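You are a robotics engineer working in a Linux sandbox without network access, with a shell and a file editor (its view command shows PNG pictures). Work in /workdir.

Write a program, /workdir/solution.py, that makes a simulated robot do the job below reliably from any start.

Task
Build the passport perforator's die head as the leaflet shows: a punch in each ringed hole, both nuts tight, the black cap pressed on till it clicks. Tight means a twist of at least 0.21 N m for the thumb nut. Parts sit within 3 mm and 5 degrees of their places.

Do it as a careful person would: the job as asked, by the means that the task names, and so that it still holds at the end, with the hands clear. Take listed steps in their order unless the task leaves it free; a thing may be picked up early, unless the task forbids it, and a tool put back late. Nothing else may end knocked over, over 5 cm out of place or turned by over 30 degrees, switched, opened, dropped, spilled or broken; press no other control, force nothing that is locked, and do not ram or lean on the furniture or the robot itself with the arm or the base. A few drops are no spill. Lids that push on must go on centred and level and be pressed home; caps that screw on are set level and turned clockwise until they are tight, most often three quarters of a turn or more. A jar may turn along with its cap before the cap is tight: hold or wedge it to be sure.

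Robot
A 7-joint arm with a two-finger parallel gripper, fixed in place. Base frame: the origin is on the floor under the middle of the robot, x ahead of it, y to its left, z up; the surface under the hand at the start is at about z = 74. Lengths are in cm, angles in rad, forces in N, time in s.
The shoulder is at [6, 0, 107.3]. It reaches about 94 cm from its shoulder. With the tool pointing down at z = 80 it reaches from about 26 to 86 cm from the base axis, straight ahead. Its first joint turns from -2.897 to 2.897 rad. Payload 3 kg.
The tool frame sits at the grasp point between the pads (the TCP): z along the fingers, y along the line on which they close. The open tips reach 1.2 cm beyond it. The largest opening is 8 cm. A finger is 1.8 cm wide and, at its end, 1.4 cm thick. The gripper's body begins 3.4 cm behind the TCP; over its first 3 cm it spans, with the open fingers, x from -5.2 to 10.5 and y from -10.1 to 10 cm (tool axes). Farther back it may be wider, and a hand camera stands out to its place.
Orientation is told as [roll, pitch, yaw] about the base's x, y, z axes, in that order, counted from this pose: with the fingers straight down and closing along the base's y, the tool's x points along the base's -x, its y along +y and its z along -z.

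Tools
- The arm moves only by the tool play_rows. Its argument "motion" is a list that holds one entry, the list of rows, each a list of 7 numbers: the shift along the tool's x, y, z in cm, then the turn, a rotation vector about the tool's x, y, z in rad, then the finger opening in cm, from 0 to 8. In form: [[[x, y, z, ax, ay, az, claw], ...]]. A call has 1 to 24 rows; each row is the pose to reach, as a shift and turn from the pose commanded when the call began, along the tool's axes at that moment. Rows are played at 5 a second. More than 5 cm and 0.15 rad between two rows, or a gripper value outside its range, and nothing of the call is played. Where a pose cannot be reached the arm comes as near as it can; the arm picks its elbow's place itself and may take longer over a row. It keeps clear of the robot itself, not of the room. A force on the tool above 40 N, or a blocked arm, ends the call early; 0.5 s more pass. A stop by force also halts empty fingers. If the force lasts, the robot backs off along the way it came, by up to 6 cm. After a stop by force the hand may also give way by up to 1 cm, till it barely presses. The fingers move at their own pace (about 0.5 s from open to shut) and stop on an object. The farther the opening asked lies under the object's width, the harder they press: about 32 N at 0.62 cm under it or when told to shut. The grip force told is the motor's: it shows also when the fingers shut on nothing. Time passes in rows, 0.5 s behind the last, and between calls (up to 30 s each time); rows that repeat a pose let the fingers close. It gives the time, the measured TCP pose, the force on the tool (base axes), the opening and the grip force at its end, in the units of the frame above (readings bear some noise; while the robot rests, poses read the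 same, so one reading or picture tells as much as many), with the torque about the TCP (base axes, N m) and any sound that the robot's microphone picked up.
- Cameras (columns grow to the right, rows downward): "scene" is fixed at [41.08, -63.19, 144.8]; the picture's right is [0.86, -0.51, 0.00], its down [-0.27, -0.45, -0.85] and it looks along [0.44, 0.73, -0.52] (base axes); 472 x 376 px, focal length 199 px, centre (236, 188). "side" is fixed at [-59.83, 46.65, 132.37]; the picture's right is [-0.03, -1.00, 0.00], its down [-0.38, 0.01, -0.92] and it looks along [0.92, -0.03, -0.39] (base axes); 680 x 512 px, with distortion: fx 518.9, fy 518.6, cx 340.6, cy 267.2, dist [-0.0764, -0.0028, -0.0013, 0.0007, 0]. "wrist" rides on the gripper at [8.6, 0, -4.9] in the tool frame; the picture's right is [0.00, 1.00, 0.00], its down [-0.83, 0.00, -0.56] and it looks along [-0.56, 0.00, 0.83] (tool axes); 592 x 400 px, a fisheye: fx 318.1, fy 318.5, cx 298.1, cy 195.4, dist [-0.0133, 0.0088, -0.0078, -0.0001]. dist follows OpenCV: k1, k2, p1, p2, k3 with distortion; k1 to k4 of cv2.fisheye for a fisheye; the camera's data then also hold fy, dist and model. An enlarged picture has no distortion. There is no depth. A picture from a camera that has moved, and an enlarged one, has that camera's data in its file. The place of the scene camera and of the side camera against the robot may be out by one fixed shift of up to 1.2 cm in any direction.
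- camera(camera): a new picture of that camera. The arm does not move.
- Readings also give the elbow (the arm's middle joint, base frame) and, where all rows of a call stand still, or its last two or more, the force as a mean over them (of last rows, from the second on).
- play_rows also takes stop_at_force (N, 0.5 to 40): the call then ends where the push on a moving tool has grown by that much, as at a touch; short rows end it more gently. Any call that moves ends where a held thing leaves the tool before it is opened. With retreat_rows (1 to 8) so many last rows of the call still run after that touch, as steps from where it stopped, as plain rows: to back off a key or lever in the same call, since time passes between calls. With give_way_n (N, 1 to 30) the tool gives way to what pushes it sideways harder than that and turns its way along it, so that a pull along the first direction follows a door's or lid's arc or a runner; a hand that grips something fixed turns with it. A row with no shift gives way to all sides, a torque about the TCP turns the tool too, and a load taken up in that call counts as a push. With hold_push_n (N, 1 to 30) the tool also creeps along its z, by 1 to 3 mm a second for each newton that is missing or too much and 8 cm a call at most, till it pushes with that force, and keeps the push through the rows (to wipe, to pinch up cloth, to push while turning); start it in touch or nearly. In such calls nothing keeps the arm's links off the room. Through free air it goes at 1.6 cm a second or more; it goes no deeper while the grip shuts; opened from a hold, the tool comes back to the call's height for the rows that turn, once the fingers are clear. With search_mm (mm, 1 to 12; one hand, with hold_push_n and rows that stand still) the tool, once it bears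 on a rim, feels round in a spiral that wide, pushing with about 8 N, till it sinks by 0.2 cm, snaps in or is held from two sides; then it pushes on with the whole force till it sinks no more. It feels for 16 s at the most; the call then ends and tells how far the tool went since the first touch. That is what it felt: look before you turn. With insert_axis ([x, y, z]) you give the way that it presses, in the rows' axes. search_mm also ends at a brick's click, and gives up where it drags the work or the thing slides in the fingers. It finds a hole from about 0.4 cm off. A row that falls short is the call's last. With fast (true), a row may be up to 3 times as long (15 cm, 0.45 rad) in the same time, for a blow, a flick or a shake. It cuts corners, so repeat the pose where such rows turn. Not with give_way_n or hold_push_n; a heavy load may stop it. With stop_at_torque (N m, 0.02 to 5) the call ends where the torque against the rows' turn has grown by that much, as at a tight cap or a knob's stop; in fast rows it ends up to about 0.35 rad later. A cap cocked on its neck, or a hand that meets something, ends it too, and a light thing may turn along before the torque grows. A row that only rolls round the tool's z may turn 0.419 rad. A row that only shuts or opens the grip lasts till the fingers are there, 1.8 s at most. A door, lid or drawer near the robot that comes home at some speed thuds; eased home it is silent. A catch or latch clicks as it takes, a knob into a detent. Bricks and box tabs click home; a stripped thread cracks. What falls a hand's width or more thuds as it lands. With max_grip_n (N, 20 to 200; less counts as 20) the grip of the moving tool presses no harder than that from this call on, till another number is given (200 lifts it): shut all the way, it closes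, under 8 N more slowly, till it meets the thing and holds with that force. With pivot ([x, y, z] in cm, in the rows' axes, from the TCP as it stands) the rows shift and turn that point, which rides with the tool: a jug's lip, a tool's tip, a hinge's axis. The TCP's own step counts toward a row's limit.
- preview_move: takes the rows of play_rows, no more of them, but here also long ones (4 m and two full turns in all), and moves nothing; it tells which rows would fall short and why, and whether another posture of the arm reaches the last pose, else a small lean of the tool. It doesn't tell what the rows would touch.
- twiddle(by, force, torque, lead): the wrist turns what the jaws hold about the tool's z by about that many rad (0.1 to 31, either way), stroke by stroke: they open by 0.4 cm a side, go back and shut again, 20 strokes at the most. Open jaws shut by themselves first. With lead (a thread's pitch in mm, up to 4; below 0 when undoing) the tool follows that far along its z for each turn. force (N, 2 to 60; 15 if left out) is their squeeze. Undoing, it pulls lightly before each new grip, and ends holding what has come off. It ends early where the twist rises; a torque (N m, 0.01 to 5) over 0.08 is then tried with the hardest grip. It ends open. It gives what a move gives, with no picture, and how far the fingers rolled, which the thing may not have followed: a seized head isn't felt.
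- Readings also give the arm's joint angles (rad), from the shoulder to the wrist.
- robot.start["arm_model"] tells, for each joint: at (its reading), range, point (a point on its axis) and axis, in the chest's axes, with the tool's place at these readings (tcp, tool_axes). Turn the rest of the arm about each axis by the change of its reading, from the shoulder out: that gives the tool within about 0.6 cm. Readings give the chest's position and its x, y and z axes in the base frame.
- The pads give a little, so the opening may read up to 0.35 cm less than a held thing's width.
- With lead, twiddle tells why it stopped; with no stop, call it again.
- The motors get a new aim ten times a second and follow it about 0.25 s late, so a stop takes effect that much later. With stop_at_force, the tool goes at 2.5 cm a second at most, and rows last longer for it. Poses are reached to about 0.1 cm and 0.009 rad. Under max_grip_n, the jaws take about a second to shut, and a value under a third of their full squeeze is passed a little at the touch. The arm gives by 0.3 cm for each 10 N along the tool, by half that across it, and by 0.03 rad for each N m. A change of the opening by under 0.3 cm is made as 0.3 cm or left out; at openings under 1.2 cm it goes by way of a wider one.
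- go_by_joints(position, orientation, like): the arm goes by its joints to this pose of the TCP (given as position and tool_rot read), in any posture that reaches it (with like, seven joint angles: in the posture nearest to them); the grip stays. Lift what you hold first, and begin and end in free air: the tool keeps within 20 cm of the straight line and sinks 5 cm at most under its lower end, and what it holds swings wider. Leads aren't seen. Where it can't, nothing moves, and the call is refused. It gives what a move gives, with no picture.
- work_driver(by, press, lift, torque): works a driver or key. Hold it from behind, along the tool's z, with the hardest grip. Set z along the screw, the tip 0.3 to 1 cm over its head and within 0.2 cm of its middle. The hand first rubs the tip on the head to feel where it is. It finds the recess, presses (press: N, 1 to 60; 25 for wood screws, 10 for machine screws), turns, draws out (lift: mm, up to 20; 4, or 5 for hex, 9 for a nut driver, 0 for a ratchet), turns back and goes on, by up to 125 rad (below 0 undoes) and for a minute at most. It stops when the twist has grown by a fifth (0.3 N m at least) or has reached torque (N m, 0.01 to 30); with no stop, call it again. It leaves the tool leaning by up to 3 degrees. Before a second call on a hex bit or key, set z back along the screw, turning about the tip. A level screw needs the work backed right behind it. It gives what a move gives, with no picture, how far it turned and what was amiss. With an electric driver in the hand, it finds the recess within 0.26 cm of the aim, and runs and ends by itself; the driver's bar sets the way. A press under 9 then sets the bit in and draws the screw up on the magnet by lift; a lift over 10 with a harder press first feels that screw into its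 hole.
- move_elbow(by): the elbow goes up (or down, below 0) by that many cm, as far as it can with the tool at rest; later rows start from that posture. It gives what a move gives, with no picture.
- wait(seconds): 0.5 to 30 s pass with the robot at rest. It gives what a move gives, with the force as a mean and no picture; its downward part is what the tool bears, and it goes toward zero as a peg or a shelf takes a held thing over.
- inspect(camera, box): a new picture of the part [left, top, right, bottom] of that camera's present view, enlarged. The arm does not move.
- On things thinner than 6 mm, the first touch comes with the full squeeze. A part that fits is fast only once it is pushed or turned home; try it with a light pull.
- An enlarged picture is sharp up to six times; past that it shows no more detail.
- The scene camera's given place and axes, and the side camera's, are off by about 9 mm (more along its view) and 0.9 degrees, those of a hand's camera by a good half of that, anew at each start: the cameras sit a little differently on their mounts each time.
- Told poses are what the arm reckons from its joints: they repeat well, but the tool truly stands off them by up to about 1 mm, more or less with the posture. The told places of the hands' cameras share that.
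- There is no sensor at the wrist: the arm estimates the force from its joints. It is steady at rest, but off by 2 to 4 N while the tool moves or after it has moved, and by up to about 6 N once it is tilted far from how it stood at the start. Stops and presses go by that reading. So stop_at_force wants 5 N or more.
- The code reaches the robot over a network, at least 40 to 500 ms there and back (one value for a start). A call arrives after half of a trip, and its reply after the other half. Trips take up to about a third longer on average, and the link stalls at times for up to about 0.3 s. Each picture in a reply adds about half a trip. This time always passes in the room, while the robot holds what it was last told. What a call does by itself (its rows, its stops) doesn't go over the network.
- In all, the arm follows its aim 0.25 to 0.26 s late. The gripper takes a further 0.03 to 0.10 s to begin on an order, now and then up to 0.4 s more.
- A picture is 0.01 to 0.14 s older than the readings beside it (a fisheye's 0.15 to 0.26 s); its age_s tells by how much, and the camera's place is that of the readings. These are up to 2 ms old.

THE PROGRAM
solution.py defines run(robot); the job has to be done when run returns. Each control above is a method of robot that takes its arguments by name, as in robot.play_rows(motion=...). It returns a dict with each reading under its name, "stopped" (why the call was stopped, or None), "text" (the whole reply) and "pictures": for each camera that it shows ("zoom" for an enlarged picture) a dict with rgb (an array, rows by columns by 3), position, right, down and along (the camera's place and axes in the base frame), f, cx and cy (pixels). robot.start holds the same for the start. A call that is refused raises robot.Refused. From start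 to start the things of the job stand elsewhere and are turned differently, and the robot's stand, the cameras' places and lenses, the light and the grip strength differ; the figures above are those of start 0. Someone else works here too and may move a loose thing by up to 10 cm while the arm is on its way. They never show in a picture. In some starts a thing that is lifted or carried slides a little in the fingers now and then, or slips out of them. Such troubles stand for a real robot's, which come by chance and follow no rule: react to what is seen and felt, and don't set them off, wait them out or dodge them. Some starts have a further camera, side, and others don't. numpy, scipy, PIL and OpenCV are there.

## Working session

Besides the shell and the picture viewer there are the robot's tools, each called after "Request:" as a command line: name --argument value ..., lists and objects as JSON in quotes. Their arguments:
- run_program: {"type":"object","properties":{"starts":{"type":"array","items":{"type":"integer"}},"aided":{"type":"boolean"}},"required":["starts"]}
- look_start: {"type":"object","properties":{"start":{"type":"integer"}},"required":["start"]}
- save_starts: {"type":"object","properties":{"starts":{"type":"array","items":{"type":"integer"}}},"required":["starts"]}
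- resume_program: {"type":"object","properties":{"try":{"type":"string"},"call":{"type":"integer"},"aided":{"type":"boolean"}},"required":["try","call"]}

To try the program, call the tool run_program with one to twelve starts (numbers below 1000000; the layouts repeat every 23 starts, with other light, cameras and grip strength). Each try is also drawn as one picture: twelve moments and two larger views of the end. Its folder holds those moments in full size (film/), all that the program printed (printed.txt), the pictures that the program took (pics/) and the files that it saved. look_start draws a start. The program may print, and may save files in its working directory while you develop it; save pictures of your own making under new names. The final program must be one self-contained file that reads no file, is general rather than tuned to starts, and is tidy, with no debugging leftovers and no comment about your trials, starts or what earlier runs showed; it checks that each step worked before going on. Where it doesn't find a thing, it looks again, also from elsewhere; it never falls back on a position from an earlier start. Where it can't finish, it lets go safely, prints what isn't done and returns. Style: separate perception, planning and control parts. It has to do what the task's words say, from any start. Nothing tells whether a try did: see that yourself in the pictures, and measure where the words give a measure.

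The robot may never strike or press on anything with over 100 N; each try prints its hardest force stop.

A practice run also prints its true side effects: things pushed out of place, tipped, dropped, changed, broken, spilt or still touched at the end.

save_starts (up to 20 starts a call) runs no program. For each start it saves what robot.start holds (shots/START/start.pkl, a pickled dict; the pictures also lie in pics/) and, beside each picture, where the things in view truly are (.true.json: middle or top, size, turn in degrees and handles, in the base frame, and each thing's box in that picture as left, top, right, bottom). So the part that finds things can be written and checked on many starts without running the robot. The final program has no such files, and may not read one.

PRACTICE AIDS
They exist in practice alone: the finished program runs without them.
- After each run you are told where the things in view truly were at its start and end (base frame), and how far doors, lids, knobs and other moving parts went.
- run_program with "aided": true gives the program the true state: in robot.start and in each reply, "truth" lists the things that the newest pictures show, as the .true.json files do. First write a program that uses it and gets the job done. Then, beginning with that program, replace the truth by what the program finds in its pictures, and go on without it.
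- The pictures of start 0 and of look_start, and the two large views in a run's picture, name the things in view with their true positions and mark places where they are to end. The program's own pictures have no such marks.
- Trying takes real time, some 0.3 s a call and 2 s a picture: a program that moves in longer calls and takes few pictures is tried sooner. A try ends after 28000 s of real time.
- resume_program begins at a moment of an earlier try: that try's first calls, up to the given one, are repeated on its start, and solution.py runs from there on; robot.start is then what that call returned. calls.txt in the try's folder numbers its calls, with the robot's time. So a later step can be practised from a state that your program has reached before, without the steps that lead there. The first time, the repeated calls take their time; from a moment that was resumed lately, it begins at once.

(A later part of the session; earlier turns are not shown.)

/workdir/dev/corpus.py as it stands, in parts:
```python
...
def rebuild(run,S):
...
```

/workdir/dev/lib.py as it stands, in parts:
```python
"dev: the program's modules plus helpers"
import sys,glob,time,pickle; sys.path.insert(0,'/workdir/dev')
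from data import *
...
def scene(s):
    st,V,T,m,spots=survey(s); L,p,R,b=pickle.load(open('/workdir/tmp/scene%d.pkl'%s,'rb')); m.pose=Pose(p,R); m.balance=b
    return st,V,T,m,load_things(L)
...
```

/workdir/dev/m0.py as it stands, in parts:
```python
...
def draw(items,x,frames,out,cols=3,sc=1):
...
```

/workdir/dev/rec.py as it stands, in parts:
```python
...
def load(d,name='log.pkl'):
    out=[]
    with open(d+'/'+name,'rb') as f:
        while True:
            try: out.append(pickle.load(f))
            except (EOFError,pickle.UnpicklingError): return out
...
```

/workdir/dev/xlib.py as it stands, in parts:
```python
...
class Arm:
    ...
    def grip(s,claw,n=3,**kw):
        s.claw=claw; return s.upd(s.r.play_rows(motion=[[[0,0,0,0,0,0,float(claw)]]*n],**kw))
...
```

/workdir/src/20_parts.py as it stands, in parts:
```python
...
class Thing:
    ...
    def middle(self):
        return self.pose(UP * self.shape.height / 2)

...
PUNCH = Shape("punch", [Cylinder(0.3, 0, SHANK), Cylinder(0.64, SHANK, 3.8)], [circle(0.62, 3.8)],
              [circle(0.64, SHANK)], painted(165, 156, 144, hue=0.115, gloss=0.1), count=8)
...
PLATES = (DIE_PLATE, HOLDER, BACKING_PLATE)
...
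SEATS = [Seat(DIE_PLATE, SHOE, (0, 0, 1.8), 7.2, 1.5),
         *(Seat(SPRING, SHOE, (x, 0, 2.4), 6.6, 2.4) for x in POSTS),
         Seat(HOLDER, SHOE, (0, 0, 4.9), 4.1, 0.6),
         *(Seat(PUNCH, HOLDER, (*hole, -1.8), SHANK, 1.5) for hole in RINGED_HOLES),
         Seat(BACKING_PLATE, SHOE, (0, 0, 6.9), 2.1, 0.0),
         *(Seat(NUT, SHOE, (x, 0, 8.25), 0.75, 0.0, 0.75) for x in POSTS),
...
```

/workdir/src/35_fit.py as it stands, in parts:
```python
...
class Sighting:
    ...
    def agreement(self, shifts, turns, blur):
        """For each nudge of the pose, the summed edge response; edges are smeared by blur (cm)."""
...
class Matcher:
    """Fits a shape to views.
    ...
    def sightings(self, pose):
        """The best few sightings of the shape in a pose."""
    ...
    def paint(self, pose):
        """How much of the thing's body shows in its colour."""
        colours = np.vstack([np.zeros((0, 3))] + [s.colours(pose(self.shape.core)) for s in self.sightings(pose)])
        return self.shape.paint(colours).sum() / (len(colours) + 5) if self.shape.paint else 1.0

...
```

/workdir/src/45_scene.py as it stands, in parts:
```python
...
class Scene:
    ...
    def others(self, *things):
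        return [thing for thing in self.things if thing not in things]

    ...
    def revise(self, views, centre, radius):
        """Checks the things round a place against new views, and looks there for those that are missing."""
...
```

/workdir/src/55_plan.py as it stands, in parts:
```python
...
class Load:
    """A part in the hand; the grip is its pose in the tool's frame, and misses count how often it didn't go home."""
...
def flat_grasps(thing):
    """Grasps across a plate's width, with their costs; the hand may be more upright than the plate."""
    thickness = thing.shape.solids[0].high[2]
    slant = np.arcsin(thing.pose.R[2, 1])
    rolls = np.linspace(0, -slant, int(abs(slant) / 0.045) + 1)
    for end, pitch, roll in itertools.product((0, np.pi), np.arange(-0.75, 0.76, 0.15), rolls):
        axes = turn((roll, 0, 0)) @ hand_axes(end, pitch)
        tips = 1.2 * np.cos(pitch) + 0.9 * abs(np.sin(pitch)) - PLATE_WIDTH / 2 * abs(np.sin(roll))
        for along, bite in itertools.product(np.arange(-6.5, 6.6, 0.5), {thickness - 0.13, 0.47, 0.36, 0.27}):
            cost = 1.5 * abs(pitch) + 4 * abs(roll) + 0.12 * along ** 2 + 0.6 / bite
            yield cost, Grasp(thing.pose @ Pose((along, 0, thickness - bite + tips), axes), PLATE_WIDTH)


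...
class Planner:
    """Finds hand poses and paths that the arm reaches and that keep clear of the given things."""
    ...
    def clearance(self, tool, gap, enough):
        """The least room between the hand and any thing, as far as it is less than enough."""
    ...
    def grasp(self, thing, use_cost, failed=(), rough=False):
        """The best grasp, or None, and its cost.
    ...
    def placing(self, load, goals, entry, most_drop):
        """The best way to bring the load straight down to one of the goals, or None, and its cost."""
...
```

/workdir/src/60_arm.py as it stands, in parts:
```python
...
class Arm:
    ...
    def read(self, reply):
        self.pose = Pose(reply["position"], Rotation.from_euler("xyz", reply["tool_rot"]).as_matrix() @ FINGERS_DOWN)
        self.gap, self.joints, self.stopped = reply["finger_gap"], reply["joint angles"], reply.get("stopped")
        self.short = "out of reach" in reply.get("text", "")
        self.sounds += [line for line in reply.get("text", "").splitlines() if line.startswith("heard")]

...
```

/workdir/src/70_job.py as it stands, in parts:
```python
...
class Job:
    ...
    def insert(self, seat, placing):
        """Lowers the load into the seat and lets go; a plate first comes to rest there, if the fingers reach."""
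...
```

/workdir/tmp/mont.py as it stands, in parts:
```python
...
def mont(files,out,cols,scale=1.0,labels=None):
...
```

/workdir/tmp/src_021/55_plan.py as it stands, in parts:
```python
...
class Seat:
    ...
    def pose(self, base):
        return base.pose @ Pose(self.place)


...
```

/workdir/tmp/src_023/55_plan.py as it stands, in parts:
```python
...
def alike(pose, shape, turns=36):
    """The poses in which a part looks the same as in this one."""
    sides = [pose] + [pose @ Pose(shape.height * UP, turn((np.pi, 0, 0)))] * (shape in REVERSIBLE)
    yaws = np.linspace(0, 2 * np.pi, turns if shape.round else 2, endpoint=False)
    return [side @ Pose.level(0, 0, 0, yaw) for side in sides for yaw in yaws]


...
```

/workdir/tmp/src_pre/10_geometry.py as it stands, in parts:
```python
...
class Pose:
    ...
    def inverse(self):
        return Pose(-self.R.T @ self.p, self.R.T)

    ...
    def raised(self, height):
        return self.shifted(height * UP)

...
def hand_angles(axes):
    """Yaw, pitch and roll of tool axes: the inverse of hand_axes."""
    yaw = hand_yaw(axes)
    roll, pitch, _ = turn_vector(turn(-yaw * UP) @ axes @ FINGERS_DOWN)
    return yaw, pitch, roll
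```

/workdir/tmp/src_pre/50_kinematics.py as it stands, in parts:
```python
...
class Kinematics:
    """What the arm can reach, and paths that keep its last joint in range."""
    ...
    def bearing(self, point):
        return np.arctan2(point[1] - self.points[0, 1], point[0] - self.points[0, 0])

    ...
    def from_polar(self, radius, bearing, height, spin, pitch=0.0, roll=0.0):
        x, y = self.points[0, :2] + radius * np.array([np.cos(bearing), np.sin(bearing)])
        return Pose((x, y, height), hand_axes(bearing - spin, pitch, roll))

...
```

View /workdir/tmp/a.png

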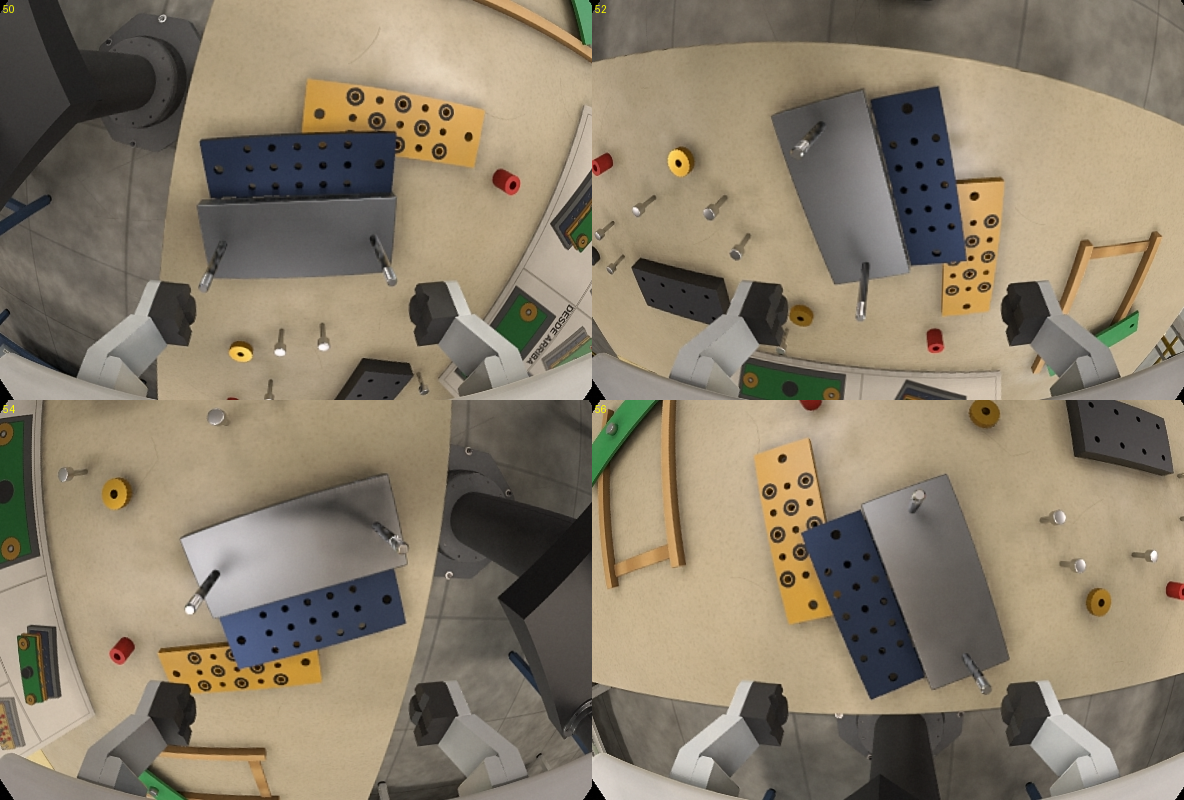

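```bash
cd /workdir && export OMP_NUM_THREADS=1 OPENBLAS_NUM_THREADS=1; cp -r src tmp/src_039; echo '{}' > dev/cfg.json; cat > tmp/p8.py <<'E'
"off-centre distance of the plates' nominal grasps: p8.py factor starts"
import sys; sys.path.insert(0,'/workdir/dev')
from lib import *
f=float(sys.argv[1])
if f: exec(open('/workdir/src/55_plan.py').read().replace('0.12 * along ** 2','%f * along ** 2'%f))
for s in [int(a) for a in sys.argv[2:]]:
    st,V,T,m,K=scene(s); k=Kinematics(st); fixed=[]; here=k.from_polar(60,k.bearing(K[0].pose.p),104,-3,.4); out=[]; t0=time.time()
    for seat in SEATS[:13]:
        base=next(t for t in K if t.shape is seat.base); th=next(t for t in K if t.shape is seat.shape and t not in fixed)
        if seat.shape in PLATES:
            P=Planner(k,[t for t in K if t is not th],here)
            g,c=P.grasp(th,lambda L:P.placing(L,alike(seat.pose(base),seat.shape,12),seat.entry,seat.drop)[1])
            if g is None: out.append('NOGRASP')
            else:
                L=Load(th,g.tool.inverse()@th.pose,g.width); pl,_=P.placing(L,alike(seat.pose(base),seat.shape),seat.entry,seat.drop); q=th.pose.inverse()@g.tool
                out.append('%s w%.1f off%4.1f p%5.2f c%4.1f d%.1f room%.2f/%.2f'%(seat.shape.name[:3],g.width,abs(q((0,0,.9))[0]),hand_angles(q.R)[1],c,pl.drop,P.clearance(g.tool,g.width+1,.8),P.clearance((pl.goal@L.grip.inverse()).raised(pl.drop),g.width+1,.8)))
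        th.pose=seat.pose(base); fixed.append(th)
    print('%2d %2.0fs'%(s,time.time()-t0),*out,sep=' | ',flush=True)
E
(python tmp/p8.py 0 $(seq 0 22) > tmp/o1.txt &  python tmp/p8.py 0.7 $(seq 0 22) > tmp/o2.txt; wait); cat tmp/o1.txt; echo; cat tmp/o2.txt
```

```text
 0 15s | die w5.6 off 1.0 p 0.00 c 2.4 d0.3 room0.80/0.46 | pun w5.6 off 0.5 p-0.00 c 1.0 d0.0 room0.56/0.80 | bac w1.6 off 0.0 p 0.39 c 7.0 d0.0 room0.80/0.80
 1 15s | die w5.6 off 0.0 p 0.00 c 4.9 d1.5 room0.80/0.47 | pun w5.6 off 3.5 p 0.00 c 2.5 d0.0 room0.58/0.80 | bac w5.6 off 2.0 p 0.00 c 2.2 d0.0 room0.46/0.80
 2  9s | die w5.6 off 2.5 p 0.00 c 2.9 d0.4 room0.33/0.56 | pun w5.6 off 0.0 p 0.00 c 0.8 d0.0 room0.80/0.80 | bac w5.6 off 0.0 p 0.00 c 1.4 d0.0 room0.80/0.80
 3 13s | die w5.6 off 1.5 p 0.00 c 2.0 d0.4 room0.80/0.58 | pun w5.6 off 2.4 p-0.15 c 2.5 d0.0 room0.40/0.80 | bac w1.6 off 0.0 p 0.13 c 5.7 d0.0 room0.80/0.80
 4  1s | die w5.6 off 1.0 p 0.00 c 2.4 d0.3 room0.80/0.46 | pun w5.6 off 0.5 p 0.00 c 0.9 d0.0 room0.80/0.80 | bac w5.6 off 0.0 p 0.00 c 1.5 d0.0 room0.80/0.80
 5  7s | die w5.6 off 1.0 p 0.00 c 2.0 d0.3 room0.80/0.43 | pun w5.6 off 1.7 p 0.30 c 3.4 d0.0 room0.80/0.74 | bac w1.6 off 0.0 p 0.00 c 5.5 d0.0 room0.80/0.80
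 6 17s | die w5.6 off 1.5 p-0.00 c 6.1 d1.5 room0.49/0.26 | pun w5.6 off 2.0 p 0.00 c 1.5 d0.0 room0.61/0.80 | bac w5.6 off 1.1 p 0.45 c 3.9 d0.0 room0.48/0.80
 7  4s | die w5.6 off 1.5 p 0.00 c 2.1 d0.4 room0.80/0.58 | pun w5.6 off 0.5 p 0.00 c 1.8 d0.0 room0.61/0.80 | bac w5.6 off 1.0 p 0.00 c 1.9 d0.0 room0.65/0.80
 8 11s | NOGRASP | pun w5.6 off 0.0 p 0.00 c 0.9 d0.0 room0.80/0.80 | bac w5.6 off 1.5 p 0.00 c 1.9 d0.0 room0.76/0.80
 9  7s | NOGRASP | pun w5.6 off 1.0 p 0.00 c 1.1 d0.0 room0.68/0.80 | bac w5.6 off 4.5 p 0.00 c 4.5 d0.0 room0.53/0.80
10  5s | die w5.6 off 3.0 p-0.00 c 3.6 d1.3 room0.57/0.58 | pun w5.6 off 0.0 p 0.00 c 0.8 d0.0 room0.80/0.80 | bac w1.6 off 0.0 p 0.13 c 5.8 d0.0 room0.80/0.80
11  3s | die w5.6 off 1.0 p 0.00 c 2.0 d0.3 room0.80/0.43 | pun w5.6 off 0.5 p 0.00 c 1.5 d0.0 room0.80/0.80 | bac w5.6 off 0.5 p-0.00 c 2.6 d0.0 room0.22/0.80
12 23s | die w5.6 off 2.5 p-0.00 c 3.0 d0.4 room0.35/0.56 | pun w5.6 off 0.0 p 0.00 c 0.9 d0.0 room0.80/0.80 | bac w1.6 off 0.1 p 0.65 c 8.8 d0.0 room0.80/0.80
13 21s | die w5.6 off 1.0 p 0.00 c 3.4 d0.6 room0.62/0.55 | pun w5.6 off 2.0 p 0.00 c 1.5 d0.0 room0.48/0.80 | bac w5.6 off 0.3 p-0.30 c 3.8 d0.0 room0.60/0.80
14 12s | die w5.6 off 2.0 p-0.00 c 2.5 d0.4 room0.43/0.58 | pun w5.6 off 0.0 p 0.00 c 1.4 d0.0 room0.80/0.80 | bac w1.6 off 0.3 p 0.52 c 9.1 d0.0 room0.56/0.80
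15  2s | die w5.6 off 1.0 p 0.00 c 2.0 d0.3 room0.80/0.43 | pun w5.6 off 0.0 p 0.00 c 1.4 d0.0 room0.80/0.80 | bac w5.6 off 0.0 p 0.00 c 1.4 d0.0 room0.80/0.80
16  3s | die w5.6 off 1.0 p 0.00 c 2.0 d0.3 room0.80/0.43 | pun w5.6 off 0.5 p 0.00 c 1.4 d0.0 room0.80/0.80 | bac w5.6 off 0.9 p 0.15 c 2.3 d0.0 room0.44/0.80
17  8s | die w5.6 off 1.0 p-0.00 c 2.8 d0.3 room0.31/0.46 | pun w5.6 off 0.0 p 0.00 c 1.4 d0.0 room0.80/0.80 | bac w5.6 off 0.0 p 0.00 c 1.8 d0.0 room0.80/0.80
18  4s | die w5.6 off 1.5 p 0.00 c 2.2 d0.4 room0.80/0.52 | pun w5.6 off 0.0 p 0.00 c 0.9 d0.0 room0.80/0.80 | bac w5.6 off 0.2 p 0.30 c 3.7 d0.0 room0.40/0.80
19 18s | die w5.6 off 1.0 p-0.00 c 2.2 d0.3 room0.80/0.46 | pun w5.6 off 0.0 p 0.00 c 0.8 d0.0 room0.80/0.80 | bac w5.6 off 3.5 p 0.60 c 7.2 d0.0 room0.37/0.80
20  2s | die w5.6 off 2.0 p 0.00 c 2.5 d0.4 room0.71/0.58 | pun w5.6 off 0.0 p 0.00 c 0.8 d0.0 room0.80/0.80 | bac w1.6 off 0.0 p 0.00 c 4.9 d0.0 room0.80/0.80
21  5s | die w5.6 off 0.5 p 0.00 c 7.0 d1.5 room0.26/0.48 | pun w5.6 off 0.0 p 0.00 c 0.9 d0.0 room0.80/0.80 | bac w5.6 off 0.0 p 0.00 c 2.0 d0.0 room0.51/0.80
22 18s | die w5.6 off 0.5 p-0.00 c 5.0 d1.3 room0.80/0.56 | pun w5.6 off 0.0 p 0.00 c 0.9 d0.0 room0.80/0.80 | bac w5.6 off 1.0 p 0.00 c 2.3 d0.0 room0.51/0.80

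 0  8s | die w5.6 off 0.0 p 0.00 c 2.4 d0.8 room0.80/0.49 | pun w5.6 off 0.0 p-0.00 c 1.0 d0.0 room0.46/0.80 | bac w1.6 off 0.0 p 0.39 c 7.0 d0.0 room0.80/0.80
 1  9s | die w5.6 off 0.0 p 0.00 c 4.9 d1.5 room0.80/0.47 | pun w5.6 off 0.0 p 0.00 c 3.6 d0.0 room0.17/0.80 | bac w5.6 off 0.0 p 0.00 c 2.5 d0.0 room0.26/0.80
 2  7s | die w5.6 off 0.4 p-0.15 c 3.8 d0.3 room0.21/0.57 | pun w5.6 off 0.0 p 0.00 c 0.8 d0.0 room0.80/0.80 | bac w5.6 off 0.0 p 0.00 c 1.4 d0.0 room0.80/0.80
 3  8s | die w5.6 off 0.0 p 0.00 c 2.4 d0.8 room0.80/0.49 | pun w5.6 off 0.6 p-0.45 c 3.9 d0.0 room0.51/0.62 | bac w1.6 off 0.0 p 0.13 c 5.7 d0.0 room0.80/0.80
 4  1s | die w5.6 off 0.0 p 0.00 c 2.5 d0.8 room0.80/0.49 | pun w5.6 off 0.0 p 0.00 c 1.1 d0.0 room0.52/0.80 | bac w5.6 off 0.0 p 0.00 c 1.5 d0.0 room0.80/0.80
 5  4s | die w5.6 off 0.0 p 0.00 c 2.1 d0.9 room0.80/0.53 | pun w5.6 off 0.4 p-0.45 c 4.2 d0.0 room0.80/0.80 | bac w1.6 off 0.0 p 0.00 c 5.5 d0.0 room0.80/0.80
 6  7s | die w5.6 off 1.5 p-0.00 c 7.4 d1.5 room0.49/0.26 | pun w5.6 off 0.0 p 0.00 c 1.7 d0.0 room0.52/0.80 | bac w5.6 off 0.6 p 0.45 c 4.8 d0.0 room0.34/0.69
 7  4s | die w5.6 off 1.0 p 0.00 c 2.7 d0.3 room0.64/0.43 | pun w5.6 off 0.0 p 0.00 c 1.8 d0.0 room0.54/0.80 | bac w5.6 off 1.0 p 0.00 c 2.4 d0.0 room0.65/0.80
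 8 12s | NOGRASP | pun w5.6 off 0.0 p 0.00 c 0.9 d0.0 room0.80/0.80 | bac w5.6 off 1.0 p 0.00 c 2.8 d0.0 room0.27/0.80
 9  9s | NOGRASP | pun w5.6 off 0.5 p 0.00 c 1.4 d0.0 room0.38/0.80 | bac w1.6 off 0.0 p 0.00 c 4.9 d0.0 room0.80/0.80
10  3s | die w5.6 off 1.5 p 0.00 c 5.4 d0.1 room0.17/0.48 | pun w5.6 off 0.0 p 0.00 c 0.8 d0.0 room0.80/0.80 | bac w1.6 off 0.0 p 0.13 c 5.8 d0.0 room0.80/0.80
11  2s | die w5.6 off 0.0 p 0.00 c 2.1 d0.9 room0.80/0.53 | pun w5.6 off 0.0 p 0.00 c 1.5 d0.0 room0.80/0.80 | bac w5.6 off 0.0 p-0.00 c 2.7 d0.0 room0.22/0.80
12 20s | die w5.6 off 0.4 p-0.15 c 3.8 d0.3 room0.24/0.57 | pun w5.6 off 0.0 p 0.00 c 0.9 d0.0 room0.80/0.80 | bac w1.6 off 0.1 p 0.65 c 8.8 d0.0 room0.80/0.80
13 11s | die w5.6 off 0.5 p 0.00 c 3.6 d0.9 room0.62/0.59 | pun w5.6 off 2.0 p 0.00 c 3.8 d0.0 room0.48/0.80 | bac w5.6 off 0.3 p-0.30 c 3.8 d0.0 room0.60/0.80
14  9s | die w5.6 off 0.0 p-0.00 c 3.3 d0.8 room0.20/0.49 | pun w5.6 off 0.0 p 0.00 c 1.4 d0.0 room0.80/0.80 | bac w1.6 off 0.3 p 0.52 c 9.1 d0.0 room0.56/0.80
15  1s | die w5.6 off 0.0 p 0.00 c 2.1 d0.9 room0.80/0.53 | pun w5.6 off 0.0 p 0.00 c 1.4 d0.0 room0.80/0.80 | bac w5.6 off 0.0 p 0.00 c 1.4 d0.0 room0.80/0.80
16  1s | die w5.6 off 0.0 p 0.00 c 2.1 d0.9 room0.80/0.53 | pun w5.6 off 0.0 p 0.00 c 1.4 d0.0 room0.80/0.80 | bac w5.6 off 0.4 p 0.15 c 2.5 d0.0 room0.37/0.80
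17  4s | die w5.6 off 0.0 p-0.00 c 2.9 d0.8 room0.31/0.49 | pun w5.6 off 0.0 p 0.00 c 1.4 d0.0 room0.80/0.80 | bac w5.6 off 0.0 p 0.00 c 1.8 d0.0 room0.80/0.80
18  2s | die w5.6 off 1.0 p 0.00 c 2.9 d0.3 room0.42/0.43 | pun w5.6 off 0.0 p 0.00 c 0.9 d0.0 room0.80/0.80 | bac w5.6 off 0.2 p 0.30 c 3.9 d0.0 room0.40/0.80
19 13s | die w5.6 off 0.0 p-0.00 c 2.3 d0.8 room0.80/0.49 | pun w5.6 off 0.0 p 0.00 c 0.8 d0.0 room0.80/0.80 | bac w1.6 off 0.0 p 0.39 c 7.8 d0.0 room0.80/0.80
20  1s | die w5.6 off 1.5 p 0.00 c 4.3 d0.4 room0.23/0.58 | pun w5.6 off 0.0 p 0.00 c 0.8 d0.0 room0.80/0.80 | bac w1.6 off 0.0 p 0.00 c 4.9 d0.0 room0.80/0.80
21  3s | die w5.6 off 0.0 p 0.00 c 7.0 d1.5 room0.26/0.49 | pun w5.6 off 0.0 p 0.00 c 0.9 d0.0 room0.80/0.80 | bac w5.6 off 0.0 p 0.00 c 2.0 d0.0 room0.51/0.80
22  8s | die w5.6 off 0.0 p-0.00 c 5.0 d1.3 room0.80/0.56 | pun w5.6 off 0.0 p 0.00 c 0.9 d0.0 room0.80/0.80 | bac w5.6 off 0.0 p 0.00 c 2.3 d0.0 room0.80/0.80
```

```bash
cd /workdir && cat src/30_views.py; cat dev/ed.py; grep -n "def straight" -A8 src/*.py
```

```text
# =====================================================================================
# Perception
# =====================================================================================


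class Mount:
    """Where the wrist camera sits on the tool, and the factors that take out its colour cast."""

    def __init__(self, tool, picture):
        axes = np.array([picture["right"], picture["down"], picture["along"]]).T
        self.nominal = tool.inverse() @ Pose(picture["position"], Rotation.from_matrix(axes).as_matrix())
        self.pose = self.nominal
        self.lens = Lens(picture)
        self.balance = np.ones(3, np.float32)


class Lens:
    """Maps between a picture's pixels and directions in the camera's frame."""

    def __init__(self, picture):
        self.focal = np.array([picture["f"], picture.get("fy", picture["f"])])
        self.centre = np.array([picture["cx"], picture["cy"]])
        self.size = np.array(picture["rgb"].shape[1::-1])
        self.fisheye = np.array(picture["dist"]) if picture.get("model") == "fisheye" else None

    def pixels(self, points):
        side, depth = points[..., :2], points[..., 2:]
        if self.fisheye is None:
            return side / np.maximum(depth, 1e-3) * self.focal + self.centre
        radius = np.hypot(side[..., :1], side[..., 1:]) + 1e-9
        angle = np.minimum(np.arctan2(radius, depth), 1.4)
        bent = angle * np.polyval([*self.fisheye[::-1], 1], angle * angle)
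        return side * (bent / radius) * self.focal + self.centre

    def rays(self, pixels):
        flat = (pixels - self.centre) / self.focal
        if self.fisheye is not None:
            flat = cv2.fisheye.undistortPoints(flat[None], np.eye(3), self.fisheye)[0]
        return unit(np.c_[flat, np.ones(len(flat))])

    def covers(self, pixels, border=3):
        return ((pixels >= border) & (pixels < self.size - 1 - border)).all(-1)


class Outlook:
    """What the wrist camera can see from a pose of the hand, past the fingers and their load."""

    def __init__(self, tool, gap, mount, load=None):
        self.tool, self.gap, self.mount, self.lens = tool, gap, mount, mount.lens
        self.screens = finger_boxes(gap) + HAND_BOXES[:1]
        self.carried = [Thing(load.thing.shape, tool @ load.grip)] if load else []

    @property
    def camera(self):
        return self.tool @ self.mount.pose

    def pixels(self, points):
        return self.lens.pixels(self.camera.inverse()(points))

    def shows(self, points):
        """Which points are in the picture and not behind the hand or its load."""
        local = self.tool.inverse()(points)
        hidden = [box.blocks(local, self.mount.pose.p - local, -0.03) for box in self.screens]
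        hidden += [thing.hides(points, self.camera.p, 0.08) for thing in self.carried]
        return self.lens.covers(self.pixels(points)) & ~np.any(hidden, axis=0) & (points[:, 2] > TABLE - 0.6)


class View(Outlook):
    """An outlook with its picture."""

    def __init__(self, picture, *outlook):
        super().__init__(*outlook)
        self.rgb = np.ascontiguousarray(picture["rgb"])
        self.lens = Lens(picture)

    def but(self, **changes):
        """A copy with some of the attributes changed."""
        view = copy.copy(self)
        vars(view).update(changes)
        return view

    def cover(self, clouds):
        """A mask of the pixels that convex bodies cover, each given by points."""
        mask = np.zeros(self.rgb.shape[:2], np.uint8)
        for local in map(self.camera.inverse(), clouds):
            ahead = local[unit(local)[:, 2] > 0.3]
            if len(ahead):
                hull = cv2.convexHull((ahead[:, :2] / ahead[:, 2:]).astype(np.float32), returnPoints=False)
                corners = unit(ahead[hull[:, 0]])
                rim = np.linspace(corners, np.roll(corners, -1, axis=0), 10, axis=1).reshape(-1, 3)
                cv2.fillPoly(mask, [np.rint(self.lens.pixels(rim)).astype(np.int32)], 1)
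        return mask

    def uncovered(self, things=()):
        """A mask of the pixels that neither the hand nor the things cover."""
        fingers = [self.tool(box.grown(0.25).surface(0.5)) for box in finger_boxes(self.gap)]
        return 1 - self.cover(fingers + [thing.cloud() for thing in [*things, *self.carried]])

    def without(self, things, table):
        """A copy of the view in which all that the things, the table or the room account for has the table's colour."""
        colours = self.rgb * self.mount.balance
        known = np.maximum(TABLE_PAINT(colours), 1 - cv2.erode(self.cover([table.cloud]), np.ones((15, 15), np.uint8)))
        solids = [(thing, solid) for thing in things for solid in thing.shape.solids]
        for thing, solid in sorted(solids, key=lambda pair: pair[0].pose(pair[1].surface(2.0))[:, 2].max()):
            paint, margin = thing.shape.paint, 0.35 if thing.shape is LEAFLET else 0.2
            inside, near = (self.cover([thing.pose(solid.grown(grow).surface(1.0))]) > 0 for grow in (-0.15, margin))
            known[inside] = 0
            suits = np.maximum(paint(colours[near] * 0.8), paint(colours[near] * 1.8)) if paint else 1
            known[near] = np.maximum(known[near], suits)
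        blended = self.rgb + (TABLE_COLOUR - colours) / self.mount.balance * known[..., None]
        return self.but(rgb=np.clip(blended, 0, 255).astype(np.uint8))
def sub(p,*pairs):
    p='/workdir/'+p; s=open(p).read()
    for a,b in pairs:
        assert s.count(a)==1,(p,a,s.count(a))
        s=s.replace(a,b)
    open(p,'w').write(s)
def between(p,a,b,new):
    "replaces from the start of a up to (not including) b; b=None: to the end"
    p='/workdir/'+p; s=open(p).read(); assert s.count(a)==1,(p,a,s.count(a)); i=s.index(a); j=len(s) if b is None else s.index(b,i+1)
    open(p,'w').write(s[:i]+new+s[j:])
src/50_kinematics.py:81:def straight(start, end, step=2.5):
src/50_kinematics.py-82-    """Poses from start (left out) to end on a line, at most a step apart."""
src/50_kinematics.py-83-    count = int(max(start.distance(end) / step, start.angle(end) / 0.135)) + 1
src/50_kinematics.py-84-    return [start.toward(end, k / count) for k in range(1, count + 1)]
src/50_kinematics.py-85-
src/50_kinematics.py-86-
```

```bash
cd /workdir && export OMP_NUM_THREADS=1 OPENBLAS_NUM_THREADS=1; cat > tmp/w3.py <<'E'
import sys; sys.path.insert(0,'/workdir/dev')
from corpus import *
ims=[]
for a in sys.argv[1:]:
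    run,n=a.split(':'); S=next(s for s in rec.load('/workdir/runs/'+run,'states.pkl') if s['n']>=int(n) and s['kind']=='revise'); sc,V,T,m=rebuild(run,S)
    old=[t for t in sc.things if t.shape is PUNCH and t.pose.tilt>.3]; sc.revise(V,S['centre'],S['radius'])
    for th in old+[t for t in sc.things if t.shape is PUNCH and t.pose.tilt>.3 and t not in old]:
        M=Matcher(PUNCH,V,[t for t in sc.others(th) if t.middle@t.middle!=th.middle@th.middle and np.linalg.norm(t.middle-th.middle)>1]); ss=M.sightings(th.pose)
        print(a,th.middle,'paint %.2f'%M.paint(th.pose),['%.0fpx/cm sh%.2f %.2f'%(s.scale,s.share,s.agreement(np.zeros((1,3)),np.eye(3)[None],.03)[0]/len(s.points)) for s in ss])
        for s in ss[:4]:
            if len(ims)<16:
                k=60/s.scale; im=draw(s.view,[],k,(th.middle,2.6*s.scale)); ims.append(im.resize((300,300)))
mont(ims,'/workdir/tmp/a.png',4,1,[str(i) for i in range(len(ims))])
E
python tmp/w3.py 039_start12:281 039_start12:305 039_start6:277
```

```text
039_start12:281 [42.992 51.871 74.528] paint 0.72 ['13px/cm sh1.00 0.17', '12px/cm sh1.00 0.27', '13px/cm sh0.86 0.20', '13px/cm sh0.85 0.16']
039_start12:281 [50.133 41.782 74.528] paint 0.70 ['64px/cm sh1.00 0.22', '63px/cm sh1.00 0.64', '63px/cm sh1.00 0.44', '59px/cm sh1.00 0.48', '16px/cm sh1.00 0.23', '16px/cm sh1.00 0.37', '16px/cm sh1.00 0.26']
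039_start12:305 [50.077 41.813 74.528] paint 0.64 ['63px/cm sh1.00 0.39', '63px/cm sh1.00 0.52', '63px/cm sh1.00 0.45', '59px/cm sh1.00 0.44', '16px/cm sh1.00 0.33', '16px/cm sh1.00 0.24', '16px/cm sh1.00 0.31']
039_start6:277 [43.556 52.085 74.528] paint 0.72 ['12px/cm sh1.00 0.31', '12px/cm sh1.00 0.21', '12px/cm sh0.79 0.23', '12px/cm sh0.78 0.38']
```

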